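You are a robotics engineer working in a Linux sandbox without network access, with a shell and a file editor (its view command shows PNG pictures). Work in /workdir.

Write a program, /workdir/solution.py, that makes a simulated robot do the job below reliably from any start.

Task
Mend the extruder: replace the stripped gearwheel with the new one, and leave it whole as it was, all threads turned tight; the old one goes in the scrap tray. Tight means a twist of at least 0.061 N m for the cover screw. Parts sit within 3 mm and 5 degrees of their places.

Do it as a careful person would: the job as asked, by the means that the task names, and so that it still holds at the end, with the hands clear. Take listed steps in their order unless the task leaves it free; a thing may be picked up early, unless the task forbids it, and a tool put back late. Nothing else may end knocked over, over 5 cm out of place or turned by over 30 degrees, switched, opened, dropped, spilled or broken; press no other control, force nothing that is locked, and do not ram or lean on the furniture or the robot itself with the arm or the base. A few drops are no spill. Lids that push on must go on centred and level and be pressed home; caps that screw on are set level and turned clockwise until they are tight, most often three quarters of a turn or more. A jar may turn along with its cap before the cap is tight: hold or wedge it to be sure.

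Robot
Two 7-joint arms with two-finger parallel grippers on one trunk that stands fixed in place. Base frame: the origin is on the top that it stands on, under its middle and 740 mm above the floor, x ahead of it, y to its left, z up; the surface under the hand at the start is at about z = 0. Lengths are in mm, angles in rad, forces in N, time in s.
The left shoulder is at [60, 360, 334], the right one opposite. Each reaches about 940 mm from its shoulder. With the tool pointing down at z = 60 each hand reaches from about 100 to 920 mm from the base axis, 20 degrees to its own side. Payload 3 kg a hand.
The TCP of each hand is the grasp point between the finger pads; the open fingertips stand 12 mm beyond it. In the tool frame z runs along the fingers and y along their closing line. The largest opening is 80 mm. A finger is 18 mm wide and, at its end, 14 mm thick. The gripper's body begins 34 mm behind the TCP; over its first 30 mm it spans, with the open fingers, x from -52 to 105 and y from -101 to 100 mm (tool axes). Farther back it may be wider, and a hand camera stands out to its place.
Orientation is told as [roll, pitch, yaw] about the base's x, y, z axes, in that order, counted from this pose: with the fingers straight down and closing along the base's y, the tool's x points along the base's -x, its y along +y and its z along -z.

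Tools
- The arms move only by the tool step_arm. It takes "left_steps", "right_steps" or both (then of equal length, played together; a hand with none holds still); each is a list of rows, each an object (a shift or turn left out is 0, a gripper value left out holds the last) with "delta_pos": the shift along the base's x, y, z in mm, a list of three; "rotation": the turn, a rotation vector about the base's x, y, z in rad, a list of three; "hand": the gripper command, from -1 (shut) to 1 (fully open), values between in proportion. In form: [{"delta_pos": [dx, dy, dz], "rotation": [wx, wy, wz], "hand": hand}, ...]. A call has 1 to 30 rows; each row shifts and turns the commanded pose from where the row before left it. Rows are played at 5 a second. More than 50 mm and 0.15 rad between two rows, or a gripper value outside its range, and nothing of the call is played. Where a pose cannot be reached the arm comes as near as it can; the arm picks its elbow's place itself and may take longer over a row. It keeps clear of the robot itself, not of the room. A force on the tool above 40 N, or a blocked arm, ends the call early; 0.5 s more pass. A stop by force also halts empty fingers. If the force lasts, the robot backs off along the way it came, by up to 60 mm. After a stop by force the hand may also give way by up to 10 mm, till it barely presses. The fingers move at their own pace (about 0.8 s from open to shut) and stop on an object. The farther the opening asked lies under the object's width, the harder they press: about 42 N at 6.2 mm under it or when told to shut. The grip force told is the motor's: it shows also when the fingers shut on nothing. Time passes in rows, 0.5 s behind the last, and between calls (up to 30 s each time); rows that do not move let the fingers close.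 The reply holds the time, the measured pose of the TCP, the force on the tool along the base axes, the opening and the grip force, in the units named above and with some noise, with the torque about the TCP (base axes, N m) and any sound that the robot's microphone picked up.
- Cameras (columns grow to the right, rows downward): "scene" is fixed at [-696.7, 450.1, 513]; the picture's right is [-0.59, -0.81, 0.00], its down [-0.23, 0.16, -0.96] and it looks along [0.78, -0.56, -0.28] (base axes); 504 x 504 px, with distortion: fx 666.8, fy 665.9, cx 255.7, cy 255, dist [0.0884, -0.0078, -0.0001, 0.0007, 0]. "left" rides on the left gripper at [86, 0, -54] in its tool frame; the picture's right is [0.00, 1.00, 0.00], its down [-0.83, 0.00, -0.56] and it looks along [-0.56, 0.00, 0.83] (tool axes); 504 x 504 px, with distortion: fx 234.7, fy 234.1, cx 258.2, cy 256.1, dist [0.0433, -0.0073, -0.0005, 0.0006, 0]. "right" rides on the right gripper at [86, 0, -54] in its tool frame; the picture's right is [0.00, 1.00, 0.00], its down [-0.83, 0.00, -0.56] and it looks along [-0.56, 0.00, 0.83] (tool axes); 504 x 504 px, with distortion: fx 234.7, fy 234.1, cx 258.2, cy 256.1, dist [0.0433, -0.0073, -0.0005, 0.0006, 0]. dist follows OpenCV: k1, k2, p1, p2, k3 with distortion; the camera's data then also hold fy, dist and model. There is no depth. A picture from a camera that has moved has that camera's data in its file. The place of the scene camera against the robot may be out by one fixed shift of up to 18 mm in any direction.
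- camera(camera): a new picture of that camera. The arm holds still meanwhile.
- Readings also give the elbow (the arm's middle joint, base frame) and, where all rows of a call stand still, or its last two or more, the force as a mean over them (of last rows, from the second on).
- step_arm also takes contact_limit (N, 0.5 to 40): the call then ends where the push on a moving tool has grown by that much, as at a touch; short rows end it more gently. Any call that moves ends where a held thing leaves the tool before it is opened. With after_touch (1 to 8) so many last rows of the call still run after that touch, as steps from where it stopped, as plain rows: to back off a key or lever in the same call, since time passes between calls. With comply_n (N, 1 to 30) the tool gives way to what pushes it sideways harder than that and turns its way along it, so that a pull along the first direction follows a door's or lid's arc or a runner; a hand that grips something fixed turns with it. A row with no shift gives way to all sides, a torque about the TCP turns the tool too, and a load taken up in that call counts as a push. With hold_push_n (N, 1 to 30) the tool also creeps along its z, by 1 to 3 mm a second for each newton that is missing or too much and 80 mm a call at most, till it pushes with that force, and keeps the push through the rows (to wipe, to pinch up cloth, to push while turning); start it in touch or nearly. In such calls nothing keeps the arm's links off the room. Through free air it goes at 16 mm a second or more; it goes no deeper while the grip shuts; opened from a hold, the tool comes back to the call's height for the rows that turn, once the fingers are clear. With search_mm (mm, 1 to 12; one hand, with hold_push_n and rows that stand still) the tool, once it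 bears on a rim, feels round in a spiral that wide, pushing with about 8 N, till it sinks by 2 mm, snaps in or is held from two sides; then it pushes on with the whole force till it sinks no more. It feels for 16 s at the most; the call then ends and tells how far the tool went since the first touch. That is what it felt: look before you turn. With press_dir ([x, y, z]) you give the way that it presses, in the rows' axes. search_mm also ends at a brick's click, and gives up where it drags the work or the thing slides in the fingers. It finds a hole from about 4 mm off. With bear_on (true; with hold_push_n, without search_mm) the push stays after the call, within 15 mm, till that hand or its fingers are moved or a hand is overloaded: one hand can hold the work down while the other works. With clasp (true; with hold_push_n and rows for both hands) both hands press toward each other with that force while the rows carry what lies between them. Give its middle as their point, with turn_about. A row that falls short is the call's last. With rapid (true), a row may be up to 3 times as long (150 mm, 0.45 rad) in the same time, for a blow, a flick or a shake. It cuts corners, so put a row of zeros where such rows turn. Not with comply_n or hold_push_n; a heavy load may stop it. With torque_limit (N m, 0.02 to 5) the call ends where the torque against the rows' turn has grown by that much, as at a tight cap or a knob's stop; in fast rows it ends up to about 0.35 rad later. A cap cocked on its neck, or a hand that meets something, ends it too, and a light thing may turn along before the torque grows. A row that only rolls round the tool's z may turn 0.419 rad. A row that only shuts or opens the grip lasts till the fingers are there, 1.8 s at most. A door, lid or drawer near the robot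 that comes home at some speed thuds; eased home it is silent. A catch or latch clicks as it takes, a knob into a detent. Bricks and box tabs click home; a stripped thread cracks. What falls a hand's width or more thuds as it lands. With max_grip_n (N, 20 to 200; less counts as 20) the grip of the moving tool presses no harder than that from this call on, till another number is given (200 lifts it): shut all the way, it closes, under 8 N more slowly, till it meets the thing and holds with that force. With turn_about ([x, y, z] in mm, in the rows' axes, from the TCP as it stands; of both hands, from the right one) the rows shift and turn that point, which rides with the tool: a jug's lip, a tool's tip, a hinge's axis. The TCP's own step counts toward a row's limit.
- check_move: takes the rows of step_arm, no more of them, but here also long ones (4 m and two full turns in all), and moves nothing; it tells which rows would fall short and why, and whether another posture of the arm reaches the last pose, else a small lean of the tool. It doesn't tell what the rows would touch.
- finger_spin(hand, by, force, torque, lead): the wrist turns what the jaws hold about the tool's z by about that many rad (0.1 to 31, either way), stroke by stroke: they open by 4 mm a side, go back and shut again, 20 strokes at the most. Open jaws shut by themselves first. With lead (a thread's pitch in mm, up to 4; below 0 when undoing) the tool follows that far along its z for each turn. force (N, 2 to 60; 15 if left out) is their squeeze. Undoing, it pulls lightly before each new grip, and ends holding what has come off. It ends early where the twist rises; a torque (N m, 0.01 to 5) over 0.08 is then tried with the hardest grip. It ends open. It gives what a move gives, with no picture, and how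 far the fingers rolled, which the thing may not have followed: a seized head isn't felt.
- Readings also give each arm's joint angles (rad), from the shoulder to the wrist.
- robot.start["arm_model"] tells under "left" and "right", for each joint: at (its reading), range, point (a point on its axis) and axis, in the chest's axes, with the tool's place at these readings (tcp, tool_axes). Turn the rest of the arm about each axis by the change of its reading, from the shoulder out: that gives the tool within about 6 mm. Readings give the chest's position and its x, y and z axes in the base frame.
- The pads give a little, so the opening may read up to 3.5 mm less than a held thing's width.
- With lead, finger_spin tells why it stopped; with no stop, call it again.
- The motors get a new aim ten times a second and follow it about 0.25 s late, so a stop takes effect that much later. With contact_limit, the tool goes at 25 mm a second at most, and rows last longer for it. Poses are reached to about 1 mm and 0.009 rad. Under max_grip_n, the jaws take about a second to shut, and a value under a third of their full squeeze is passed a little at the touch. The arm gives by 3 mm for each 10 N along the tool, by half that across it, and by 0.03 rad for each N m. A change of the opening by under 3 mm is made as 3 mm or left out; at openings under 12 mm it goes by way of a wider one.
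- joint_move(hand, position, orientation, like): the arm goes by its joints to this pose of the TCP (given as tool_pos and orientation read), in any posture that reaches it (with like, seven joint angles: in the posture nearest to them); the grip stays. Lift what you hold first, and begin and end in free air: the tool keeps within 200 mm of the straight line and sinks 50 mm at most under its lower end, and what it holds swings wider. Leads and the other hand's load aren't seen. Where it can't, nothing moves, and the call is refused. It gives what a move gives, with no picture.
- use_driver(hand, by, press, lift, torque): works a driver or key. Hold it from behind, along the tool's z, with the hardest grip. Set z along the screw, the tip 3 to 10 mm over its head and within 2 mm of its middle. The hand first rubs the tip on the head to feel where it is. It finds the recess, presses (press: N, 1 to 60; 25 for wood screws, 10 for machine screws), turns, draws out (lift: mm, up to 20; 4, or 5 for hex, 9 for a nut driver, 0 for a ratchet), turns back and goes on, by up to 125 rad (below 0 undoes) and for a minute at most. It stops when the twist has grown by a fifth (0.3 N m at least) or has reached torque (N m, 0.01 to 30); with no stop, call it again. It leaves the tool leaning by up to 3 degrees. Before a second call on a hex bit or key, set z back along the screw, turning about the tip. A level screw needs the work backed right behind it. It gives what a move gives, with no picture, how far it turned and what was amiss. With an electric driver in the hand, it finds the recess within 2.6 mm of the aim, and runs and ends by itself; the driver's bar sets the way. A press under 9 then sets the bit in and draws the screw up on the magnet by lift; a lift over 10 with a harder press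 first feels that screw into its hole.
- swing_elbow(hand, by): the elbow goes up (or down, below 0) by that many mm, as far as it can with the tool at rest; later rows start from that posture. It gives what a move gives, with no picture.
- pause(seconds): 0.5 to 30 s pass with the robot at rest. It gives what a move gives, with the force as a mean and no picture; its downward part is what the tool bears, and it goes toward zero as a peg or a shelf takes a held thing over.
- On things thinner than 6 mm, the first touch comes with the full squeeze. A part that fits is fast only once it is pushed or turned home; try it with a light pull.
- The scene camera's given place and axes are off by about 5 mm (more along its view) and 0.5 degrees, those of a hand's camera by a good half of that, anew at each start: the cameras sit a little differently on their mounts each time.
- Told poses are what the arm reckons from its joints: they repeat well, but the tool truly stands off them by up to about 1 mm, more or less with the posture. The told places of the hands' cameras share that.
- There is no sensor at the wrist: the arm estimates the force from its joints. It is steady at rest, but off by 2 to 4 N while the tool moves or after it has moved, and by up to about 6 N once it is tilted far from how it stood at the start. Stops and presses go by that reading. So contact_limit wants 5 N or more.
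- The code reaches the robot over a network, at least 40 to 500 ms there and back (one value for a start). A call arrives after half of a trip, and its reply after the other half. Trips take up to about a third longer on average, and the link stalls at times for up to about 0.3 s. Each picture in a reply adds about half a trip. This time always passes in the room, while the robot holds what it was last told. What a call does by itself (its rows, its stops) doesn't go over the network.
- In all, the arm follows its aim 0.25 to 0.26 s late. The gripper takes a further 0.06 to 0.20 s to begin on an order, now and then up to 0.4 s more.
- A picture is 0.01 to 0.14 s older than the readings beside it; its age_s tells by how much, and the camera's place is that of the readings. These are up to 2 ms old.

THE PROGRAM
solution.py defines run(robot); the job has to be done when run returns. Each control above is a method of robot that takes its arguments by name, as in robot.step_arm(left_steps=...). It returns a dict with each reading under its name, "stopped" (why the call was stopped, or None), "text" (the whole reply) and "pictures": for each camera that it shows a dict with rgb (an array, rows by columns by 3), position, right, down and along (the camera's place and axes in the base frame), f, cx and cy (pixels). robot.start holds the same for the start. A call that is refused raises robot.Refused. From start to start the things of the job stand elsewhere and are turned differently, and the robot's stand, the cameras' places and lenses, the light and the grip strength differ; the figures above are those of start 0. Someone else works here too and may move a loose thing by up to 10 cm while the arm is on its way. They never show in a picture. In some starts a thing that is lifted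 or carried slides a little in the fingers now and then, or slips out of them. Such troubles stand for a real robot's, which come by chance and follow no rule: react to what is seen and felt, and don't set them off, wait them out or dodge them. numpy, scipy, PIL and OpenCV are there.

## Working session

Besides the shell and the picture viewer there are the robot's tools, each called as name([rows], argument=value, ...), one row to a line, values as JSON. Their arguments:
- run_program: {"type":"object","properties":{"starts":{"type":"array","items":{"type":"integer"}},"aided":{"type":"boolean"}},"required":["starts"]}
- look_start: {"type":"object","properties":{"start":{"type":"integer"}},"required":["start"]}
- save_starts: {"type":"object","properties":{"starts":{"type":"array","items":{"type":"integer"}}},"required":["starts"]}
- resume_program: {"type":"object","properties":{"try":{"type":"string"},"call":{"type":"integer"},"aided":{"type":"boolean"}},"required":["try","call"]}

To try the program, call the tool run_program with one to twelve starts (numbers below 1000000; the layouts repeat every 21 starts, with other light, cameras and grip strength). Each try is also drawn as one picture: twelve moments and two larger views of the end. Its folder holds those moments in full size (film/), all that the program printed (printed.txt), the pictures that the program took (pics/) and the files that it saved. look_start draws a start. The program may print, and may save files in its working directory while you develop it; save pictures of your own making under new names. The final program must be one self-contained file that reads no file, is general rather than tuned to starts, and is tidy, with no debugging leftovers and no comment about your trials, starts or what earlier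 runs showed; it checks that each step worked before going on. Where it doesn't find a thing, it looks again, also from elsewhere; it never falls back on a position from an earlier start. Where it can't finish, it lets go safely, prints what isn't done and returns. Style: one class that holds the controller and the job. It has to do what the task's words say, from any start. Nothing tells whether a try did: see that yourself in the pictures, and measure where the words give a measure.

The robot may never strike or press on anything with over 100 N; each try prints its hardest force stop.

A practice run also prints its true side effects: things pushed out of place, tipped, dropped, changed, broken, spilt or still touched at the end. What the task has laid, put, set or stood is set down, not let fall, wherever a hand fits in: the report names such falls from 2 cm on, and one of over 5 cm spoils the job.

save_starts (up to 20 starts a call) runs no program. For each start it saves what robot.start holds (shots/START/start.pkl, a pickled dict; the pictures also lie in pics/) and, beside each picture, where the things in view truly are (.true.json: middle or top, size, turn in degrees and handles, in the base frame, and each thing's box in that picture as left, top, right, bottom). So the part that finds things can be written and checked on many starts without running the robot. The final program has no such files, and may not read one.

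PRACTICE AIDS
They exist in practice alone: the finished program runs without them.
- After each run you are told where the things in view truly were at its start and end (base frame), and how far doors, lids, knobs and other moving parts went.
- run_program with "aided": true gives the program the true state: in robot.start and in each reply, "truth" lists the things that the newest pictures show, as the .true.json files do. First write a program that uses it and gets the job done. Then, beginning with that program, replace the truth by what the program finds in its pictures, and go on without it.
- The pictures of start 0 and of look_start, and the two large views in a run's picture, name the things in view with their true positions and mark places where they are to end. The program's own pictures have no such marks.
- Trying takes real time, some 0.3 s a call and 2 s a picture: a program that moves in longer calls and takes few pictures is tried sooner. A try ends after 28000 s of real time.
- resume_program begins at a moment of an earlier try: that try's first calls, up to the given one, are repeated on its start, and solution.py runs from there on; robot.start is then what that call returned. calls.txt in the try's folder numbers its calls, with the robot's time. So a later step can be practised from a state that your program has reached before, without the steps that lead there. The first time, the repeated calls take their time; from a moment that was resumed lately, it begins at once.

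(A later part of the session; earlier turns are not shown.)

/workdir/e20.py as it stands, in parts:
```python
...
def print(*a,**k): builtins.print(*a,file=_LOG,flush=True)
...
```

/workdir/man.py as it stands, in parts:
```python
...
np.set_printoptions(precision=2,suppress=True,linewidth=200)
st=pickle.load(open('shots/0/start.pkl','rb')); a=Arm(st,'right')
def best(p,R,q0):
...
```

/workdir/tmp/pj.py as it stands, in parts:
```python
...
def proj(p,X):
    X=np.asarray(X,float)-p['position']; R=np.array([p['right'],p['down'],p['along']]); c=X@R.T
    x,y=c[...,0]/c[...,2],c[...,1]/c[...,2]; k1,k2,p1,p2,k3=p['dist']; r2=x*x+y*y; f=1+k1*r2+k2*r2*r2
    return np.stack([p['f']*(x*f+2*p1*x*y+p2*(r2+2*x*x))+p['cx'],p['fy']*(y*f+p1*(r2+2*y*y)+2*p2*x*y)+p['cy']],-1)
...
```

View /workdir/tmp/m.png

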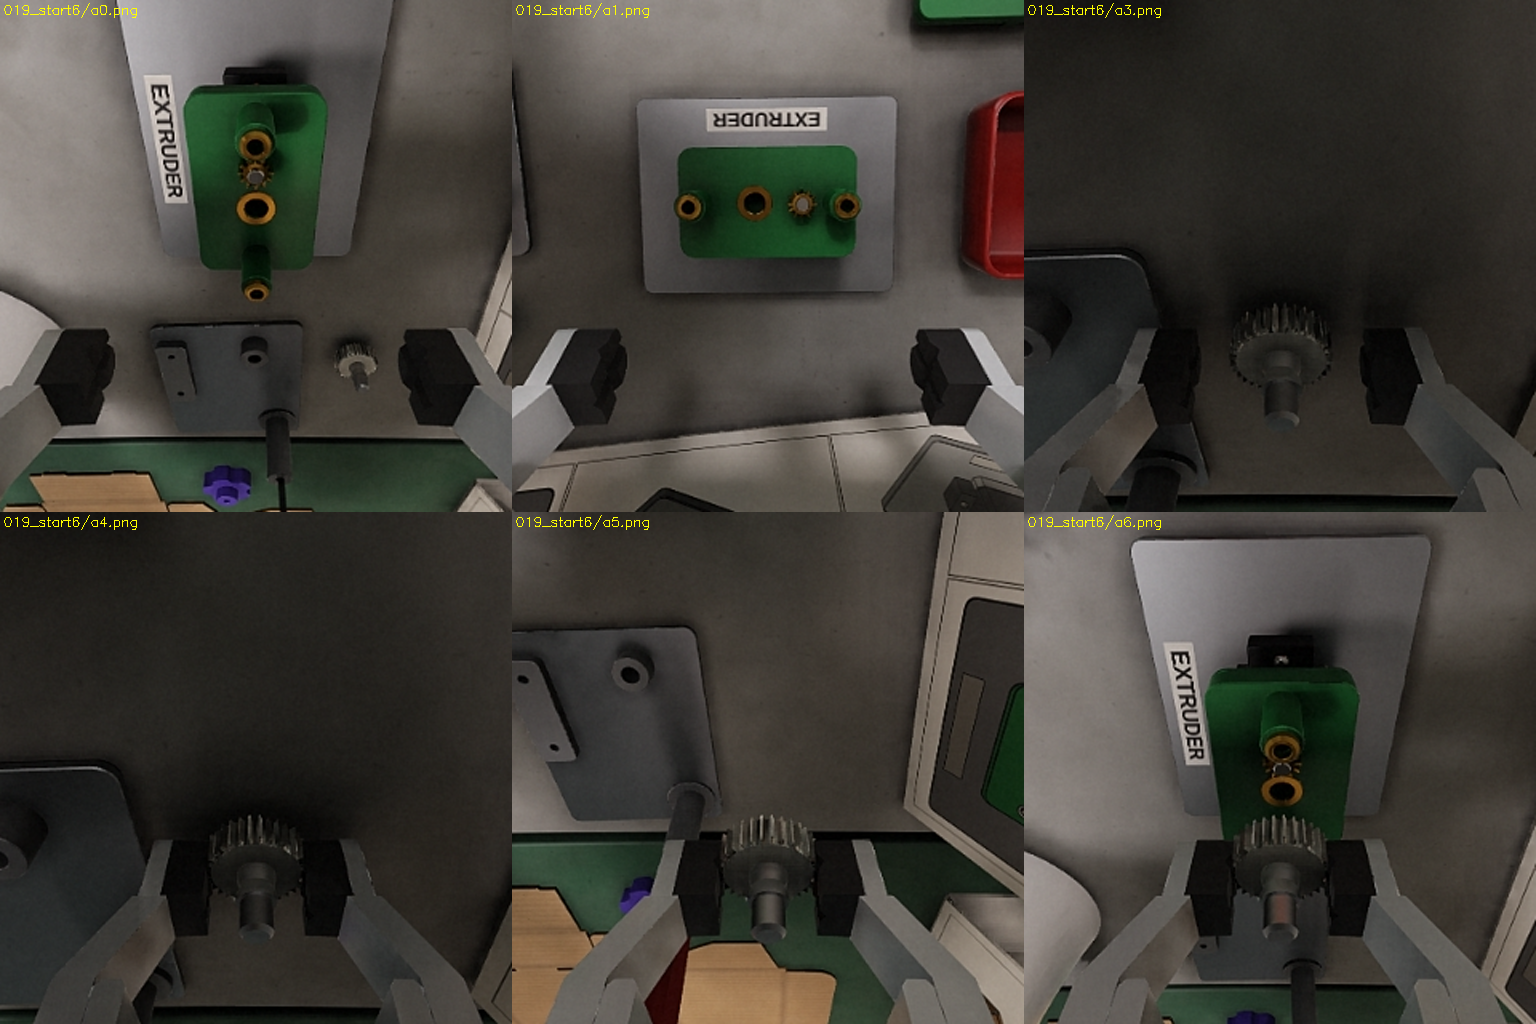

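```bash
cd /workdir && mkdir -p old && cp -r src old/src0 && cat > src/head.py <<'EOF'
"""Mend the extruder: swap its stripped gearwheel for the new one.

The left hand does the work and its camera does the looking; the right arm is parked aside.
The two cover screws are turned with the fingers and stay in the cover while it is off.

Lengths are in mm and angles in rad. A hand pose is (x, y, z, yaw, tilt): the fingers close
along a level line, and tilt is the lean about that line. A thing's place is (origin, axes).
"""
import re

import cv2
import numpy as np
from scipy.optimize import least_squares, minimize
from scipy.spatial.transform import Rotation

UP = np.array([0.0, 0.0, 1.0])
FINGERS_DOWN = np.diag([-1.0, 1.0, -1.0])
POSE_SCALE = np.array([1, 1, 1, 130, 200])  # about how far the hand's parts go for a unit of each

# The robot. Boxes are x, y and z ranges in the tool frame; a finger's y counts from its pad.
LEFT_SHOULDER = np.array([60.0, 360.0, 334.0])
RIGHT_BASE = np.array([60.0, -360.0, 0.0])
CAMERA_PLACE = np.array([86.0, 0.0, -54.0])
HAND_BOXES = [(-25, 25, -102, 102, -70, -34), (-31, 31, -104, 104, -115, -70), (-53, -28, -18, 18, -81, -42),
              (72, 108, -17, 17, -82, -45), (28, 72, -6, 6, -95, -62)]
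FINGER_BOXES = [(-9, 9, 0, 14, -4, 12), (-11, 11, 6, 22, -18, -4), (-12, 12, 10, 27, -34, -18)]
# Balls (x, y, z, radius) by which the arms keep apart; those from WRIST_BALLS on are the wrist.
HAND_BALLS = np.array([(0, y, z, 20) for y in (-82, -41, 41, 82) for z in (-57, -92)]
                      + [(93, 0, -65, 15), (7, 0, -57, 58), (4, 46, -125, 44), (0, 0, -140, 48),
                         (0, 0, -185, 48), (0, 0, -234, 48)], float)
WRIST_BALLS = 10
OPEN_AIR = np.array([270.0, -60.0, 260.0, -1.6, 0.0])
EOF
cat > src/util.py <<'EOF'


def wrap(angle):
    return (angle + np.pi) % (2 * np.pi) - np.pi


def length(vectors):
    return np.sqrt((np.asarray(vectors) ** 2).sum(-1))


def unit(vectors):
    return vectors / np.maximum(length(vectors), 1e-9)[..., None]


def grid(*ranges):
    return np.stack(np.meshgrid(*ranges, indexing="ij"), -1).reshape(-1, len(ranges))


def turned(yaw, tilt=0.0):
    """The axes of a frame that is leant about its y, then turned about the vertical."""
    c, s, ct, st = np.broadcast_arrays(np.cos(yaw), np.sin(yaw), np.cos(tilt), np.sin(tilt))
    return np.stack([c * ct, -s, c * st, s * ct, c, s * st, -st, 0 * c, ct], -1).reshape(*c.shape, 3, 3)


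def heading(axes):
    return np.arctan2(axes[1, 0], axes[0, 0])


def tool_frame(pose):
    return turned(pose[..., 3], pose[..., 4]) @ FINGERS_DOWN


def raised(pose, height):
    return pose + np.array([0, 0, height, 0, 0])


def between(start, end, spacing):
    """Hand poses along the straight line, without its start."""
    count = int(length((end - start) * POSE_SCALE) / spacing) + 1
    return start + (end - start) * np.arange(1, count + 1)[:, None] / count


def box_surface(box, spacing):
    points = grid(*[np.linspace(a, b, int(np.ceil((b - a) / spacing)) + 1) for a, b in np.reshape(box, (3, 2))])
    return points[((points == points.min(0)) | (points == points.max(0))).any(1)]


def box_distance(points, half):
    beyond = np.abs(points) - half
    return length(np.maximum(beyond, 0)) + np.minimum(beyond.max(-1), 0)


def segment_distance(points, start, end):
    along = np.clip((points - start) @ (end - start) / length(end - start) ** 2, 0, 1)
    return length(points - start - along[..., None] * (end - start))
EOF
cat > src/init.py <<'EOF'


class ExtruderRepair:
    def __init__(self, robot):
        self.robot = robot
        self.state = robot.start
        self.random = np.random.default_rng(0)
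        self.aim = np.zeros(5)
        self.aim, self.aim_frame = self.measured(), self.measured_frame()
        self.opening = 80.0
        self.load = np.zeros((0, 3))  # points on what the hand holds, in the tool frame
        self.obstacles = {}  # name: (centre, axes, half sizes, rounding)
        self.refused = []  # hand poses that the arm would not take
        self.body_points = np.vstack([box_surface(box, 12) for box in HAND_BOXES])
        self.finger_points = np.vstack([box_surface(box, 9) for box in FINGER_BOXES])
EOF
cat > src/motion.py <<'EOF'

    # ------------------------------------------------------------------ the arms

    def call(self, name, **arguments):
        reply = getattr(self.robot, name)(**arguments)
        if "left_tool_pos" in reply:
            self.state = reply
        return reply

    @property
    def width(self):
        return self.state["left_gripper_width"]

    def measured(self):
        """The hand's pose as read, with the yaw counted on from the commanded one."""
        _, tilt, yaw = self.state["left_orientation"]
        return np.array([*self.state["left_tool_pos"], self.aim[3] + wrap(yaw - self.aim[3]), tilt])

    def measured_frame(self):
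        return Rotation.from_euler("xyz", self.state["left_orientation"]).as_matrix() @ FINGERS_DOWN

    def rows(self, poses):
        """One row for each pose, from the commanded one on, and the poses as they will be commanded."""
        rows, aims = [], []
        pose, frame = self.aim, self.aim_frame
        for wanted in poses:
            shift = np.round(wanted[:3] - pose[:3], 1)  # the arm takes tenths of a mm
            turn = Rotation.from_matrix(tool_frame(wanted) @ frame.T).as_rotvec()
            pose, frame = np.r_[pose[:3] + shift, wanted[3:]], tool_frame(wanted)
            rows.append({"delta_pos": shift.tolist(), "rotation": turn.tolist()})
            aims.append(pose)
        return rows, np.array(aims)

    def play(self, poses, **options):
        """Go through the poses, a row each. Returns None, or why the move ended early."""
        for first in range(0, len(poses), 30):
            rows, aims = self.rows(poses[first:first + 30])
            reply = self.call("step_arm", left_steps=rows, **options)
            why = reply["stopped"] or next((key for key in reply if "out of reach" in key), None)
            if why is None:
                self.aim, self.aim_frame = aims[-1], tool_frame(aims[-1])
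                continue
            line = np.vstack([between(a, b, 0.1) for a, b in zip([self.aim, *aims], aims)])
            off = line - self.measured()
            off[:, 3] = wrap(off[:, 3])
            self.aim = line[length(off * POSE_SCALE).argmin()]
            self.aim_frame = tool_frame(self.aim)
            if "row's line" not in why:
                self.aim, self.aim_frame = self.measured(), self.measured_frame()
            return why
        return None

    def move(self, goal, step=15, **options):
        """Go straight to the pose."""
        return self.play(between(self.aim, goal, step), **options)

    def grip(self, opening):
        self.call("step_arm", left_steps=[{"hand": opening / 40 - 1}])
        self.opening = opening or self.width + 2
        return self.width

    def park_right_arm(self, shoulder):
        """Stretch the right arm out to its side, high up, with its first joint at this angle."""
        model = self.robot.start["arm_model"]["right"]
        joints = [shoulder, -0.3, -1.57 - shoulder, 1.6, 0.0, 1.4, -0.8]
        tcp, axes = np.array(model["tcp"]), np.array(model["tool_axes"]).T
        for i in reversed(range(7)):
            turn = Rotation.from_rotvec(unit(np.array(model["axis"][i])) * (joints[i] - model["at"][i])).as_matrix()
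            tcp, axes = model["point"][i] + turn @ (tcp - model["point"][i]), turn @ axes
        try:
            self.call("joint_move", hand="right", position=(tcp + self.robot.start["chest position"]).tolist(),
                      orientation=Rotation.from_matrix(axes @ FINGERS_DOWN).as_euler("xyz").tolist(), like=joints)
        except self.robot.Refused:
            return False
        return True
EOF
cat > src/plan.py <<'EOF'

    # ------------------------------------------------------------------ keeping clear

    @staticmethod
    def arm_balls(poses):
        """Balls round the hand and wrist at each pose, and how much reach and wrist turn is left there."""
        frames = tool_frame(poses)
        along = frames[:, :, 2]
        span = poses[:, :3] - 207 * along - LEFT_SHOULDER
        elbow = 0.44 * span + np.sqrt(np.maximum(326 ** 2 - (0.44 * (length(span) - 80)) ** 2, 3600))[:, None] * UP
        inward = elbow - span
        inward = unit(inward - (inward * along).sum(1)[:, None] * along)
        wrist = LEFT_SHOULDER + span + 88 * inward
        across = 32 * np.cross(along, inward)
        balls = np.concatenate([HAND_BALLS[:, :3] @ frames.transpose(0, 2, 1) + poses[:, None, :3],
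                                (wrist + across)[:, None], (wrist - across)[:, None]], 1)
        roll = np.arctan2((inward * frames[:, :, 1]).sum(1), (inward * frames[:, :, 0]).sum(1))
        upright_roll = poses[:, 3] - np.arctan2(span[:, 1], span[:, 0])
        roll = upright_roll + wrap(-roll - upright_roll)
        spare = np.minimum(718 - length(wrist - LEFT_SHOULDER), 150 * np.minimum(2.05 - roll, roll + 3.62))
        return balls, np.r_[HAND_BALLS[:, 3], 61, 61], spare

    def clearance(self, poses, ignore=(), shoulders=None):
        """For each pose, the least gap from the arm to the room, to the robot and to its own limits."""
        poses = np.atleast_2d(poses)
        balls, radii, gap = self.arm_balls(poses)
        top = RIGHT_BASE + 334 * UP
        lobes = [turned(angle)[:, 1] for angle in shoulders or self.state["right_joint angles"][:1]]
        robot = np.max([segment_distance(balls, top + 62 * lobe, top - 79 * lobe) - 74 - radii for lobe in lobes], 0)
        robot = np.minimum(robot, segment_distance(balls, RIGHT_BASE, RIGHT_BASE + 107 * UP) - 105 - radii)
        robot = np.minimum(robot, segment_distance(balls, 0 * UP, 900 * UP) - 45 - radii)
        gap = np.minimum(gap, robot.min(1) + 4)
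        for pose in self.refused:
            gap = np.minimum(gap, length((poses - pose) * POSE_SCALE) - 8)
        fingers = self.finger_points + [0, self.opening / 2, 0]
        points = np.vstack([self.body_points, fingers, fingers * [1, -1, 1], self.load])
        points = (points @ tool_frame(poses).transpose(0, 2, 1) + poses[:, None, :3]).astype(np.float32)
        if "table" not in ignore:
            gap = np.minimum(gap, points[..., 2].min(1))
        gap = np.minimum(gap, points[:, :len(self.body_points), 2].min(1) - 4)
        for name, (centre, axes, half, rounding) in self.obstacles.items():
            if name not in ignore:
                gaps = box_distance((balls - centre) @ axes, half) - rounding - radii
                gap = np.minimum(gap, gaps[:, WRIST_BALLS:].min(1))
                near = gaps.min(1) < np.minimum(gap, 30) + 50
                local = (points[near] - np.float32(centre)) @ np.float32(axes)
                gap[near] = np.minimum(gap[near], box_distance(local, np.float32(half)).min(1) - rounding)
        return np.minimum(gap, 30)

    def route(self, goal):
        """Corners of a clear way from the hand to the goal, or None: two trees grow till they meet."""
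        ends = np.array([self.aim, goal])
        at_ends = self.clearance(ends)

        def clear(start, end):
            poses = between(start, end, 7)
            wanted = (np.minimum(0.8 * at_ends, at_ends) - 0.5 + 0.08 * length((poses[:, None] - ends) * POSE_SCALE))
            wanted = np.minimum(wanted.min(1), 14)
            return all((self.clearance(poses[i::4]) >= wanted[i::4]).all() for i in range(min(4, len(poses))))

        if clear(*ends):
            return [goal]
        for height in np.arange(15, 200, 30) + ends[:, 2].max():
            path = [self.aim, *(np.r_[end[:2], height, end[3:]] for end in ends), goal]
            if all(clear(a, b) for a, b in zip(path, path[1:])):
                return path[1:]
        low = [0, -520, 60, -5.0, ends[:, 4].min() - 0.3]
        high = [420, 50, 300, 0.5, ends[:, 4].max() + 0.3]
        trees = [[[self.aim]], [[goal]]]  # each branch is the list of poses from its root on
        for attempt in range(2500):
            tree, other = trees[attempt % 2], trees[1 - attempt % 2]
            if attempt % 8 < 4:
                target = self.random.uniform(low, high)
            else:
                target = raised(tree[self.random.integers(len(tree))][-1], 15) + self.random.normal(0, 15, 5) / POSE_SCALE
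            branch = min(tree, key=lambda b: length((b[-1] - target) * POSE_SCALE))
            target = between(branch[-1], target, 60)[0]
            if not clear(branch[-1], target):
                continue
            tree.append(branch + [target])
            twin = min(other, key=lambda b: length((b[-1] - target) * POSE_SCALE))
            if clear(target, twin[-1]):
                path = (tree[-1] + twin[::-1])[::1 if attempt % 2 == 0 else -1]
                corners = [0]
                while corners[-1] < len(path) - 1:
                    at = corners[-1]
                    corners.append(next(i for i in range(len(path) - 1, at, -1) if i == at + 1 or clear(path[at], path[i])))
                return [path[i] for i in corners[1:]]
        return None

    def first_refused(self, poses):
        """The first of these poses, taken in turn, that the arm would not get to, or None."""
        rows, aims = self.rows(poses)
        report = self.robot.check_move(left_steps=rows).get("left hand would fall short")
        if not report:
            return None
        row = re.search(r"row (\d+)", report)
        return aims[int(row.group(1)) - 1 if row else -1]

    def travel(self, goal, then=()):
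        """Go to the goal round all obstacles, if the arm could also go on to the poses in then."""
        ahead = np.array([goal, *then])
        if self.clearance(ahead, ["table", *self.obstacles]).min() < 10:
            self.turn_right_shoulder(ahead)
        for _ in range(4):
            corners = self.route(goal) if self.clearance(goal)[0] > 0 else None
            if corners is None:
                return False
            path = [self.aim, *corners, *then]
            spacing = max(40, length(np.diff(path, axis=0) * POSE_SCALE).sum() / max(28 - len(path), 1))
            refused = self.first_refused(np.vstack([between(a, b, spacing) for a, b in zip(path, path[1:])])[:30])
            if refused is None:
                why = self.play(self.paced(corners))
                if why is None or "left the tool" in why:
                    return why is None
                refused = self.aim + 15 * unit((goal - self.aim) * POSE_SCALE) / POSE_SCALE
            self.refused.append(refused)
            if then and length((ahead[1:] - refused) * POSE_SCALE).min() < 8:
                return False
        return False

    def paced(self, corners):
        """Poses for rows along the way: short ones where there is little room, and a rest at the end."""
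        poses = []
        for start, end in zip([self.aim, *corners], corners):
            fine = between(start, end, 3)
            strides = np.clip(1.3 * self.clearance(fine) / 3, 2, 13).astype(int)
            at = -1
            while at < len(fine) - 1:
                most = 13 if abs(end - start)[3:] @ [1, 1] < 0.003 * length((end - start) * POSE_SCALE) else 5
                at = min(at + min(strides[at + 1:at + 14].min(), most), len(fine) - 1)
                poses.append(fine[at])
        return poses + poses[-1:]

    def turn_right_shoulder(self, poses):
        """Turn the right arm's wide shoulder out of the way of the left arm at these poses."""
        room = ["table", *self.obstacles]
        gaps = {angle: self.clearance(poses, room, [angle]).min() for angle in SHOULDER_ANGLES}
        best = max(gaps, key=gaps.get)
        if gaps[best] > self.clearance(poses, room).min() + 3:
            if self.clearance(self.aim, room, [best])[0] < 15 or not self.park_right_arm(best):
                corners = self.route(np.r_[OPEN_AIR[:3], self.aim[3:]])
                if corners and self.play(self.paced(corners)) is None:
                    self.park_right_arm(best)
            self.refused = []
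EOF
cat >> src/head.py <<'EOF'
SHOULDER_ANGLES = [0.4, 0.0, 0.8, -0.4, 1.2]
EOF
cat > tmp/t1.py <<'EOF'
import pickle,glob,time
exec(''.join(open(f'src/{n}.py').read() for n in 'head util init motion plan'.split()))
for f in sorted(glob.glob('runs/008_start2[13]/*.pkl')+glob.glob('runs/019*/a[0-3].pkl')+glob.glob('runs/017*/in*.pkl')):
    p,d=pickle.load(open(f,'rb')); o=d['left_orientation']; yaw=o[2] if o[2]<0.7 else o[2]-2*np.pi
    P=np.array([[*d['left_tool_pos'],yaw,o[1]]])
    frames=tool_frame(P); b,r,sp=ExtruderRepair.arm_balls(P)
    q=d['left_joint angles']; print(P[0].round(2),np.round(q,2),'spare',sp.round(), 'q7 margin',round(150*min(2.077-q[6],q[6]+3.648)))
EOF
python3 tmp/t1.py
```

```text
[ 283.2 -305.4  120.2    0.     0. ] [ 0.69  0.88  0.71  1.53 -0.65  0.99  1.6 ] spare [104.] q7 margin 72
[ 265.6 -301.2  219.8    0.    -0. ] [ 0.6   0.75  0.87  1.56 -0.61  1.12  1.61] spare [107.] q7 margin 70
[ 291.5  -180.1   380.1     0.      0.45] [0.77 0.24 0.3  1.65 0.32 1.49 1.01] spare [119.] q7 margin 160
[ 329.1  -289.5   340.      0.      0.36] [0.9  0.65 0.3  1.12 0.14 1.54 1.13] spare [37.] q7 margin 141
[ 3.044e+02 -3.412e+02  2.863e+02  0.000e+00  1.900e-01] [1.05 0.77 0.24 1.06 0.02 1.4  1.22] spare [30.] q7 margin 128
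[ 339.9 -246.5  220.5   -0.     0. ] [ 0.99  0.48  0.17  1.71 -0.09  0.96  1.19] spare [130.] q7 margin 133
[ 290.1  -179.8   379.8     0.      0.45] [0.78 0.23 0.28 1.65 0.33 1.5  1.01] spare [120.] q7 margin 160
[ 329.7  -289.7   340.1     0.      0.35] [0.91 0.65 0.28 1.12 0.15 1.53 1.13] spare [37.] q7 margin 142
[ 253.4  -203.8   129.9    -1.58    0.  ] [ 0.75  0.48  0.5   2.03 -0.35  0.71 -0.1 ] spare [209.] q7 margin 327
[ 253.1  -224.6    99.5    -1.57    0.  ] [ 0.81  0.59  0.46  1.95 -0.4   0.69 -0.06] spare [189.] q7 margin 321
[ 252.9 -204.5  130.8    0.    -0. ] [ 1.04  0.43  0.2   2.05 -0.14  0.67  1.34] spare [210.] q7 margin 111
[ 284.8 -204.3   94.7   -0.     0. ] [ 1.02  0.53  0.18  2.   -0.16  0.62  1.29] spare [198.] q7 margin 118
[ 294.6 -204.6  110.5   -0.     0.5] [0.72 0.66 0.4  1.77 0.22 1.01 0.92] spare [145.] q7 margin 173
[ 252.8  -225.4   109.8    -1.57   -0.  ] [ 0.87  0.55  0.39  1.96 -0.32  0.69 -0.12] spare [190.] q7 margin 329
[ 294.  -205.1  110.3    0.     0.5] [0.81 0.64 0.3  1.78 0.3  1.02 0.88] spare [145.] q7 margin 180
[ 317.3  -357.     60.6    -1.57    0.  ] [ 1.01  1.07  0.33  1.15 -0.35  0.98 -0.19] spare [41.] q7 margin 341
[ 317.9  -357.     20.4    -1.57    0.  ] [ 1.02  1.15  0.32  1.1  -0.36  0.94 -0.2 ] spare [35.] q7 margin 341
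```

```bash
cd /workdir && cat > tmp/t1.py <<'EOF'
import pickle,glob,time
s=''.join(open(f'src/{n}.py').read() for n in 'head util init motion plan'.split())
exec(s.replace("        spare = np.minimum(718","        print('roll',roll.round(2),end=' ')\n        spare = np.minimum(718"))
np.set_printoptions(suppress=True)
for f in sorted(glob.glob('runs/008_start21/*.pkl')+glob.glob('runs/019*/a[0-2].pkl')+glob.glob('runs/004*/*.pkl')[:5]):
    p,d=pickle.load(open(f,'rb')); o=d['left_orientation']; yaw=o[2] if o[2]<0.7 else o[2]-2*np.pi
    P=np.array([[*d['left_tool_pos'],yaw,o[1]]])
    frames=tool_frame(P); b,r,sp=ExtruderRepair.arm_balls(P)
    q=d['left_joint angles']; print(P[0].round(1),np.round(q,2))
EOF
python3 tmp/t1.py
```

```text
roll [-1.23] [ 252.9 -204.9  105.7    0.     0. ] [ 0.99  0.49  0.26  2.04 -0.19  0.63  1.37]
roll [-1.17] [ 300.5 -205.   109.7   -0.    -0. ] [ 0.94  0.52  0.23  1.97 -0.2   0.67  1.3 ]
roll [-1.25] [ 253.  -205.3  119.     0.    -0. ] [ 0.96  0.47  0.29  2.04 -0.22  0.66  1.4 ]
roll [-0.95] [ 235.  -204.7  125.2   -0.     0.4] [0.74 0.55 0.47 1.94 0.17 0.87 1.05]
roll [-1.27] [ 259.4 -276.2  199.3    0.    -0. ] [ 1.02  0.52  0.28  1.72 -0.17  0.94  1.38]
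roll [-1.25] [ 283.2 -305.4  120.2    0.     0. ] [ 0.69  0.88  0.71  1.53 -0.65  0.99  1.6 ]
roll [-1.27] [ 265.6 -301.2  219.8    0.    -0. ] [ 0.6   0.75  0.87  1.56 -0.61  1.12  1.61]
roll [-1.01] [ 291.5 -180.1  380.1    0.     0.4] [0.77 0.24 0.3  1.65 0.32 1.49 1.01]
roll [-1.1] [ 329.1 -289.5  340.     0.     0.4] [0.9  0.65 0.3  1.12 0.14 1.54 1.13]
roll [0.32] [ 252.8 -225.4  109.8   -1.6   -0. ] [ 0.87  0.55  0.39  1.96 -0.32  0.69 -0.12]
roll [-0.86] [ 294.  -205.1  110.3    0.     0.5] [0.81 0.64 0.3  1.78 0.3  1.02 0.88]
roll [0.35] [ 317.3 -357.    60.6   -1.6    0. ] [ 1.01  1.07  0.33  1.15 -0.35  0.98 -0.19]
```

```bash
cd /workdir && sed -i 's/roll = upright_roll + wrap(-roll - upright_roll)/roll = upright_roll + wrap(roll - upright_roll)/' src/plan.py && ls runs/004_start6/*.pkl runs/017*/*.pkl runs/016*/*.pkl runs/018*/*.pkl | tr '\n' ' ' && cat > tmp/top.py <<'EOF'
import pickle,sys,cv2,numpy as np
sys.path.insert(0,'tmp'); from pj import proj
def top(f,c,z,half=(30,42),s=6):
    p,d=pickle.load(open(f,'rb'))
    X,Y=np.meshgrid(np.arange(-half[0],half[0],1/s),np.arange(half[1],-half[1],-1/s))
    uv=proj(p,np.stack([c[0]+X,c[1]+Y,z+0*X],-1)).astype(np.float32)
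    im=cv2.remap(p['rgb'][...,::-1].copy(),uv[...,0],uv[...,1],cv2.INTER_CUBIC)
    im=cv2.convertScaleAbs(im,alpha=1.5)
    cv2.putText(im,f[-18:],(2,12),0,0.4,(0,255,255))
    return im
if __name__=='__main__':
    import glob
    fs=sorted(glob.glob('runs/004_start6/*.pkl'))[:4]
    A=[top(f,(253,-205),78.3) for f in fs]
    B=[top(f,(253,-205),z) for f,z in[('runs/019_start6/a1.pkl',53),('runs/019_start6/a1.pkl',73),('runs/017_start6/in5.pkl',61),('runs/017_start6/in1.pkl',73)]]
    cv2.imwrite('tmp/m.png',np.vstack([np.hstack(A),np.hstack(B)]))
EOF
python3 tmp/top.py
```

```text
runs/004_start6/ex105.pkl runs/004_start6/ex110f.pkl runs/004_start6/ex120.pkl runs/004_start6/ex125p.pkl runs/004_start6/ex200.pkl runs/004_start6/leaf.pkl runs/004_start6/over.pkl runs/004_start6/stand.pkl runs/016_start6/gripped.pkl runs/016_start6/pre.pkl runs/016_start6/scene_up.pkl runs/016_start6/up100.pkl runs/016_start6/up115.pkl runs/016_start6/up84.pkl runs/016_start6/up90.pkl runs/017_start6/cov1.pkl runs/017_start6/down.pkl runs/017_start6/in1.pkl runs/017_start6/in2.pkl runs/017_start6/in3.pkl runs/017_start6/in4.pkl runs/017_start6/in5.pkl runs/017_start6/open.pkl runs/017_start6/parked.pkl runs/018_start6/a0.pkl runs/018_start6/a1.pkl runs/018_start6/a2.pkl runs/018_start6/a3.pkl runs/018_start6/a4.pkl runs/018_start6/a5.pkl runs/018_start6/a6.pkl runs/018_start6/a7.pkl runs/018_start6/a8.pkl 
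```

View /workdir/tmp/m.png

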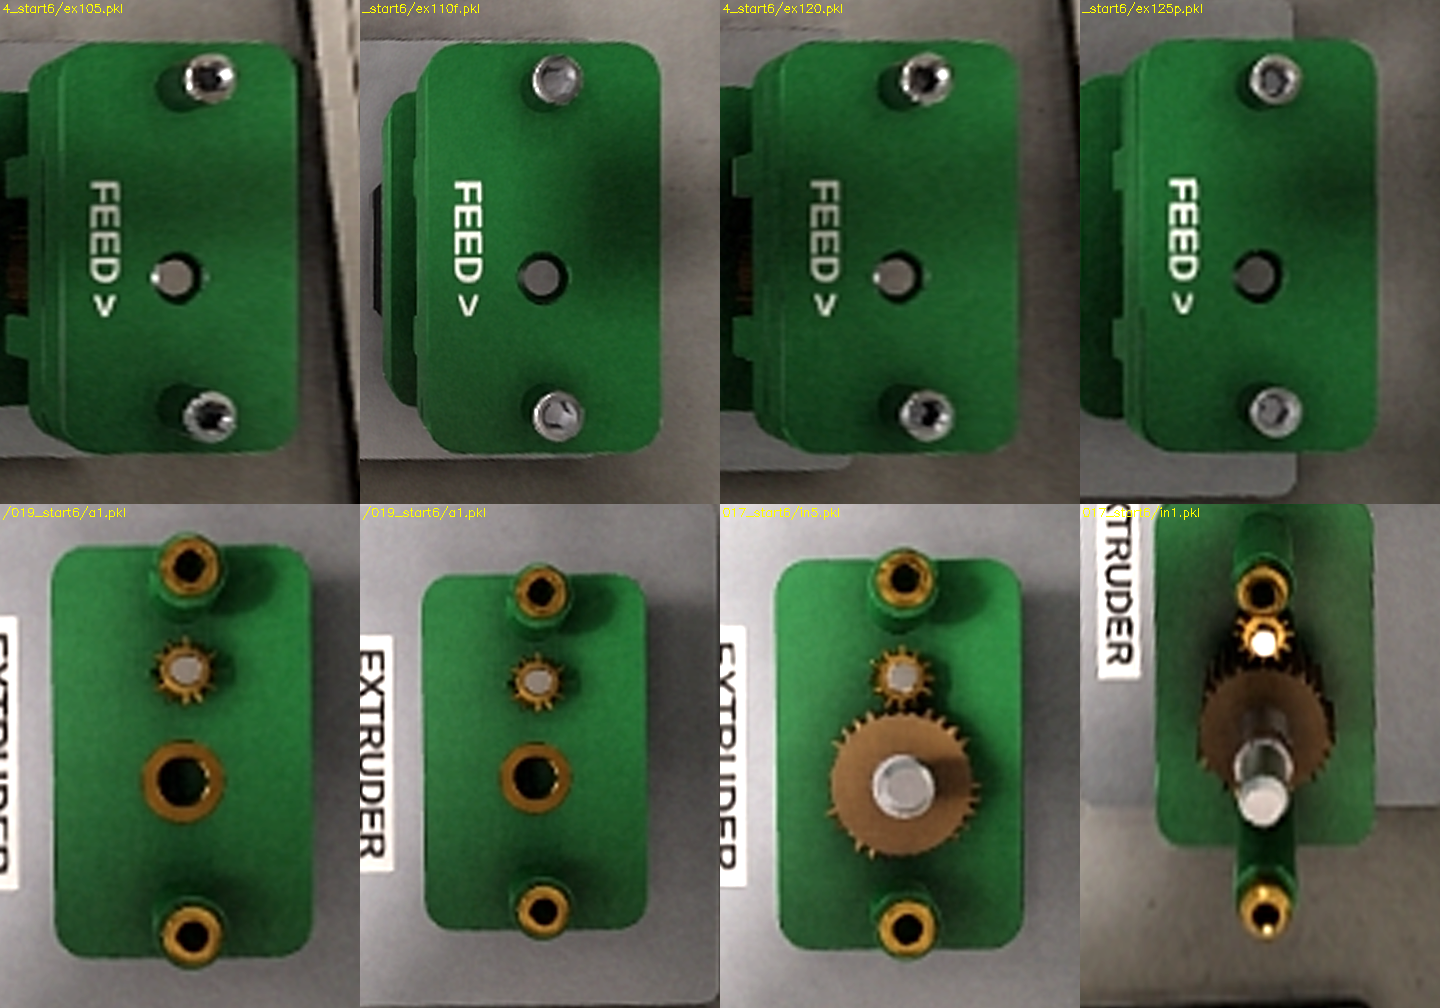

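```bash
cd /workdir && cat > src/shapes.py <<'EOF'


def outline(centre, half, radius, colour, part=0, far_only=False, spacing=1.5):
    """Edge points of a level, rounded rectangle or circle whose inside has more of the colour than its outside.

    A row holds a point, its outward normal, the colour, the part it moves with, and whether it shows
    only on the side that faces away from the camera.
    """
    a, b = half[0] - radius, half[1] - radius
    rows = []
    for quarter, (x, y) in enumerate([(a, b), (-a, b), (-a, -b), (a, -b)]):
        arc = (quarter + np.arange(0.5, max(4, radius / spacing * 1.6)) / np.ceil(max(4, radius / spacing * 1.6))) * np.pi / 2
        rows += [(x + radius * np.cos(t), y + radius * np.sin(t), np.cos(t), np.sin(t)) for t in arc]
    for side in (-1, 1):
        rows += [(x, side * half[1], 0, side) for x in np.arange(-a + spacing / 2, a, spacing)]
        rows += [(side * half[0], y, side, 0) for y in np.arange(-b + spacing / 2, b, spacing)]
    return np.array([(x + centre[0], y + centre[1], centre[2], nx, ny, 0, *colour, part, far_only) for x, y, nx, ny in rows])


def ring(centre, radius, colour, part=0):
    return outline(centre, (radius, radius), radius, colour, part, spacing=1.0)


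# Colours, as weights of red, green and blue.
GREEN, RED, BLUE, BRASS = np.array([[-0.5, 1, -0.5], [1, -0.5, -0.5], [-0.5, -0.5, 1], [1, -0.3, -0.7]])
BRIGHT = np.ones(3) / 3

# The extruder and its cover share a frame: x along them, from the pinion to the gearwheel, and the
# origin in the middle of the cover's top when it is on.
COVER_TOP = 78.3
SCREWS = np.array([[-27.0, 0, 5], [27.0, 0, 5]])  # the tops of the tight screws
BUSH = np.array([5.0, 0, -25.3])
COVER = np.vstack([outline((0, 0, 0), (35, 20), 7, GREEN, far_only=True), ring((5, 0, 0), 4.2, -GREEN),
                   ring(SCREWS[0], 4.1, -GREEN, 1), ring(SCREWS[1], 4.1, -GREEN, 2)])
OPEN_EXTRUDER = np.vstack([outline((0, 0, -26.3), (35, 22), 6, GREEN, far_only=True)]
                          + [ring((x, 0, -5), radius, colour) for x in (-27, 27)
                             for radius, colour in ((4, BRASS), (2.2, -BRASS))])
EMPTY_BUSH = np.vstack([ring(BUSH, 7, BRASS), ring(BUSH, 4.2, -BRASS)])
TRAY_TOP = 26.0
TRAY = outline((0, 0, 0), (50, 42.5), 10, RED, far_only=True, spacing=3)
EOF
cat > src/vision.py <<'EOF'

    # ------------------------------------------------------------------ seeing

    def picture(self):
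        picture = dict(self.robot.camera(camera="left")["pictures"]["left"])
        picture["axes"] = np.array([picture["right"], picture["down"], picture["along"]])
        picture["hand"] = (np.array(self.state["left_tool_pos"]), self.measured_frame())
        picture["width"] = self.width
        self.develop(picture)
        return picture

    def develop(self, picture):
        """Add the colour-balanced image, and a mask of what the hand itself does not hide."""
        rgb = picture["rgb"].astype(np.float32)
        if self.balance is None:
            grey = rgb[(rgb.min(2) > 0.7 * rgb.max(2)) & (rgb.max(2) < 240)].mean(0)
            self.balance = grey.mean() / grey
        picture["image"] = rgb * self.balance
        picture["clear"] = np.ones(rgb.shape[:2], np.float32)
        tcp, frame = picture["hand"]
        for box in FINGER_BOXES + [(-25, 25, -40, 102, -50, -34)]:
            corners = grid(*np.reshape(box, (3, 2))) + [0, picture["width"] / 2, 0]
            for side in ([1, 1, 1], [1, -1, 1]):
                hull = cv2.convexHull(self.project(picture, corners * side @ frame.T + tcp).round().astype(np.int32))
                cv2.fillConvexPoly(picture["clear"], hull, 0)
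        picture["clear"] = cv2.erode(picture["clear"], np.ones((5, 5)), borderValue=0)

    def camera_place(self, picture, mount=None):
        """The camera's position and axes, corrected for how it sits on its mount."""
        mount = self.mount if mount is None else mount
        return picture["position"] + mount[:3] @ picture["axes"], cv2.Rodrigues(mount[3:].copy())[0] @ picture["axes"]

    def project(self, picture, points, mount=None):
        position, axes = self.camera_place(picture, mount)
        local = (points - position) @ axes.T
        depth = np.maximum(local[..., 2], 0.3 * length(local) + 1e-6)
        x, y = local[..., 0] / depth, local[..., 1] / depth
        k1, k2, p1, p2, k3 = picture.get("dist", np.zeros(5))
        r2 = np.minimum(x * x + y * y, 3)
        gain = 1 + r2 * (k1 + r2 * (k2 + r2 * k3))
        return np.stack([picture["cx"] + picture["f"] * (x * gain + 2 * p1 * x * y + p2 * (r2 + 2 * x * x)),
                         picture["cy"] + picture.get("fy", picture["f"]) * (y * gain + 2 * p2 * x * y + p1 * (r2 + 2 * y * y))], -1)

    def plan_view(self, picture, image, origin, size, height, scale):
        """The image as a map of a level plane: rows go along x and columns along y, scale mm apart."""
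        xy = origin[:2] + scale * grid(np.arange(size[0]), np.arange(size[1]))
        pixels = self.project(picture, np.c_[xy, np.full(len(xy), height)]).reshape(*size, 2)
        return sample(image, pixels), sample(picture["clear"], pixels)

    def find_edges(self, picture, edges, points, normals, reach):
        """Where each edge point shows, within reach pixels: the pixel, the normal in the picture, and a weight."""
        pixels = self.project(picture, points)
        across = self.project(picture, points + 0.3 * normals) - pixels
        along = unit(self.project(picture, points + 0.3 * np.cross(normals, np.cross(normals[0], normals[1]) * 50)) - pixels)
        across = unit(across - (across * along).sum(1)[:, None] * along)
        steps = np.arange(-reach - 1, reach + 1.01, 0.5)
        line = pixels[:, None] + steps[:, None] * across[:, None]
        profile = sum(sample(picture["image"], line + side * along[:, None]) for side in (-0.8, 0, 0.8)) / 3
        profile = (profile * edges[:, None, 6:9]).sum(-1)
        fall = np.maximum(profile[:, :-4] - profile[:, 4:], 0) * (sample(picture["clear"], line).min(1) > 0.5)[:, None]
        steps = steps[2:-2]
        peak = steps[(fall * np.exp(-0.5 * (steps / (1.2 * reach)) ** 2)).argmax(1)]
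        near = (np.abs(steps - peak[:, None]) < 1.6) * fall
        near = np.maximum(near - 0.5 * near.max(1, keepdims=True), 0) + 1e-9
        found = pixels + across * ((near * steps).sum(1) / near.sum(1))[:, None]
        facing = (normals * unit(self.camera_place(picture)[0] - points)).sum(1)
        shown = (sample(picture["clear"], pixels[:, None])[:, 0] > 0.5) & ((edges[:, 10] == 0) | (facing < 0.05))
        return found, across, shown * np.clip((2 * near.max(1) - 4) / 10, 0, 1), shown

    def fit(self, pictures, edges, place, slack=FLAT, reach=8, lifts=(0.0, 0.0), calibrate=False):
        """Fit a shape's edges to the pictures, from a guess at its place.

        slack tells how far it may be off: a shift and a turn along its own axes, and the lifts of its two
        screws. Returns the place, the lifts, and for each picture the share of the edges that were seen.
        """
        slack = np.r_[slack, MOUNT_SLACK * calibrate]
        mount = self.mount

        def posed(change):
            change = change * slack
            axes = place[1] @ cv2.Rodrigues(change[3:6].copy())[0]
            origin = place[0] + place[1] @ change[:3]
            lift = np.r_[0, lifts + change[6:8]][edges[:, 9].astype(int)]
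            return (edges[:, :3] + lift[:, None] * UP) @ axes.T + origin, origin, axes, mount + change[8:]

        def misses(change):
            points, _, _, trial_mount = posed(change)
            return [((self.project(picture, points, trial_mount) - pixels) * across).sum(1)
                    for picture, (pixels, across, _, _) in zip(pictures, found)]

        change = np.zeros(len(slack))
        for pixels_off in [reach] * 2 + [r for r in (6, 4, 3) if r < reach] + [2, 2]:
            points, _, axes, self.mount = posed(change)
            found = [self.find_edges(picture, edges, points, edges[:, 3:6] @ axes.T, pixels_off) for picture in pictures]
            weights = np.concatenate([weight for _, _, weight, _ in found])
            for _ in range(3):
                miss = np.concatenate(misses(change))
                slopes = np.stack([(np.concatenate(misses(change + 1e-3 * step)) - miss) / 1e-3 if free else 0 * miss
                                   for step, free in zip(np.eye(len(slack)), slack)], 1)
                weighed = slopes.T * weights / (1 + (miss / (0.25 * pixels_off)) ** 2)
                change = change - np.linalg.solve(weighed @ slopes + np.eye(len(slack)), weighed @ miss + change)
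        _, origin, axes, self.mount = posed(change)
        seen = [((np.abs(miss) < 0.9) * weight).sum() / max(shown.sum(), 0.3 * len(edges))
                for miss, (_, _, weight, shown) in zip(misses(change), found)]
        return (origin, axes), lifts + (change * slack)[6:8], np.array(seen)
EOF
cat >> src/util.py <<'EOF'


def sample(image, pixels):
    """The image's values at a two-dimensional array of pixel places; zero outside it."""
    return cv2.remap(image, np.clip(pixels, -9, 2000).astype(np.float32), None, cv2.INTER_LINEAR)
EOF
cat >> src/shapes.py <<'EOF'

# How far a guess at a place may be off: shift, turn, and the lifts of the two screws.
FLAT = np.array([8, 8, 0, 0, 0, 0.2, 0, 0])
MOUNT_SLACK = np.array([3, 3, 3, 0.006, 0.006, 0.006])
EOF
cat >> src/init.py <<'EOF'
        self.balance = None  # gains that take the colour cast out of the pictures
        self.mount = np.zeros(6)  # the camera's shift and turn from where it is told to be
EOF
cat > off.py <<'EOF'
# offline harness: builds the class from src/ and loads saved pictures
import pickle,glob,time,os,sys
PARTS=[n for n in 'head util shapes init motion plan vision survey gear job tail'.split() if os.path.exists(f'src/{n}.py')]
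exec(''.join(open(f'src/{n}.py').read() for n in PARTS))
np.set_printoptions(suppress=True,precision=2,linewidth=170)
class FakeRobot:
    def __init__(s,st): s.start=st
def new():
    st=pickle.load(open('shots/0/start.pkl','rb')); return ExtruderRepair(FakeRobot(st))
def load(x,f):
    p,d=pickle.load(open(f,'rb')); p=dict(p)
    p['axes']=np.array([p['right'],p['down'],p['along']])
    p['hand']=(np.array(d['left_tool_pos']),Rotation.from_euler('xyz',d['left_orientation']).as_matrix()@FINGERS_DOWN)
    p['width']=d['left_gripper_width']; p['truth']=d.get('truth',[]); p['file']=f
    x.develop(p); return p
def true(p,name):
    T=[t for t in p['truth'] if t['name']==name]; return T[0] if T else None
def overlay(x,p,pts,s=3,half=90,gain=1.4,mask=True,centre=None):
    uv=x.project(p,pts); c=np.round(uv.mean(0) if centre is None else x.project(p,centre)).astype(int); o=np.clip(c-half,0,504-2*half)
    im=p['rgb'][o[1]:o[1]+2*half,o[0]:o[0]+2*half,::-1]
    im=cv2.convertScaleAbs(cv2.resize(im,None,fx=s,fy=s,interpolation=cv2.INTER_CUBIC),alpha=gain)
    if mask:
        m=cv2.resize(p['clear'][o[1]:o[1]+2*half,o[0]:o[0]+2*half],None,fx=s,fy=s)<0.5; im[m,0]=np.minimum(im[m,0].astype(int)+50,255)
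    for u,v in (uv-o+0.5)*s-0.5: cv2.circle(im,(int(u*16),int(v*16)),10,(255,0,255),-1,cv2.LINE_AA,4)
    cv2.putText(im,p['file'][5:-4],(2,12),0,0.4,(0,255,255)); return im
def sheet(ims,cols,name='tmp/m.png'):
    ims=list(ims)
    while len(ims)%cols: ims.append(0*ims[0])
    cv2.imwrite(name,np.vstack([np.hstack(ims[i:i+cols]) for i in range(0,len(ims),cols)]))
def pts_of(edges,place,lifts=(0,0)):
    return (edges[:,:3]+np.r_[0,lifts][edges[:,9].astype(int)][:,None]*UP)@place[1].T+place[0]
EOF
cat > tmp/t2.py <<'EOF'
exec(open('off.py').read())
x=new(); P=[load(x,f'runs/004_start6/{n}.pkl') for n in('over','ex105','ex110f','ex120','ex125p','ex200')][1:]
pl=(np.array([253,-205,COVER_TOP]),turned(-np.pi/2))
t=time.time(); pl,l,seen=x.fit(P,COVER,pl,reach=10,calibrate=True); print(time.time()-t,pl[0],heading(pl[1]),l,seen,x.mount*[1,1,1,57,57,57])
pl,l,seen=x.fit(P,COVER,pl,np.array([8,8,2,0,0,.2,2,2]),reach=3,calibrate=True); print(pl[0],heading(pl[1]),l,seen,x.mount*[1,1,1,57,57,57])
ims=[overlay(x,p,pts_of(COVER,pl,l),2.2,100) for p in P[:3]]
Q=[load(x,f) for f in['runs/019_start6/a0.pkl','runs/019_start6/a1.pkl','runs/019_start6/a6.pkl']]
E=np.vstack([OPEN_EXTRUDER,EMPTY_BUSH])
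for q in Q:
    p2,_,seen=x.fit([q],E,pl); print(p2[0],heading(p2[1]),seen); ims.append(overlay(x,q,pts_of(E,p2),2.2,100))
sheet(ims,3)
EOF
python3 tmp/t2.py
```

```text
0.23111629486083984 [ 253.61 -204.53   78.3 ] -1.570753284474012 [0. 0.] [0.91 0.93 0.92 0.91 0.95] [ 0.09  0.58 -1.6  -0.08  0.18 -0.11]
[ 253.38 -204.32   78.08] -1.570473299647296 [-0.12 -0.21] [0.91 0.93 0.92 0.91 0.95] [ 0.33  0.19 -1.51 -0.05  0.19 -0.12]
[ 253.45 -205.15   78.08] -1.5641279154599748 [0.87]
[ 253.38 -204.37   78.08] -1.5625429103104735 [0.94]
[ 253.22 -205.22   78.08] -1.5651305868515912 [0.61]
```

View /workdir/tmp/m.png

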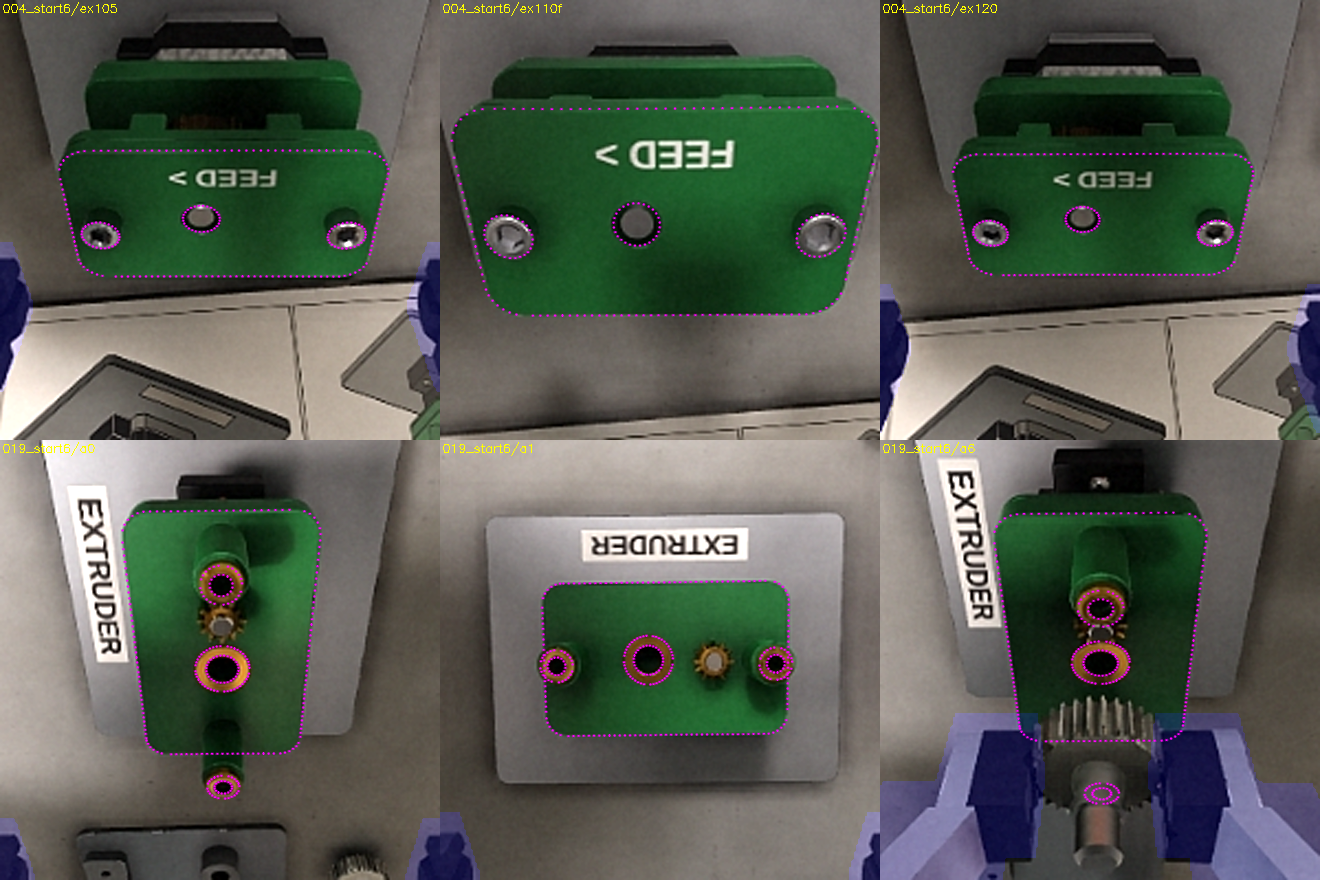

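```bash
cd /workdir && python3 - <<'EOF'
s=open('src/vision.py').read()
s=s.replace('''    def find_edges(self, picture, edges, points, normals, reach):''','''    def find_edges(self, picture, edges, points, axes, reach):''')
s=s.replace('''        pixels = self.project(picture, points)
        across =''','''        pixels, normals = self.project(picture, points), edges[:, 3:6] @ axes.T
        across =''')
s=s.replace("np.cross(normals, np.cross(normals[0], normals[1]) * 50)","np.cross(normals, axes[:, 2])")
s=s.replace("points, edges[:, 3:6] @ axes.T, pixels_off)","points, axes, pixels_off)")
open('src/vision.py','w').write(s)
EOF
cat > tmp/t3.py <<'EOF'
exec(open('off.py').read())
ims=[]
for s in (21,23,24,30,28,38):
    x=new()
    for n in('over1','over2'):
        p=load(x,f'runs/008_start{s}/{n}.pkl')
        im,m=x.plan_view(p,p['image'],np.array([-40,-660.]),(270,360),12,2.)
        im=np.clip(im*(0.4+0.6*m[...,None]),0,255).astype(np.uint8)[...,::-1].copy(); cv2.putText(im,p['file'][9:-4],(2,12),0,0.4,(0,255,255)); ims.append(im)
sheet(ims,4)
EOF
python3 tmp/t3.py
```

```text
(no output)
```

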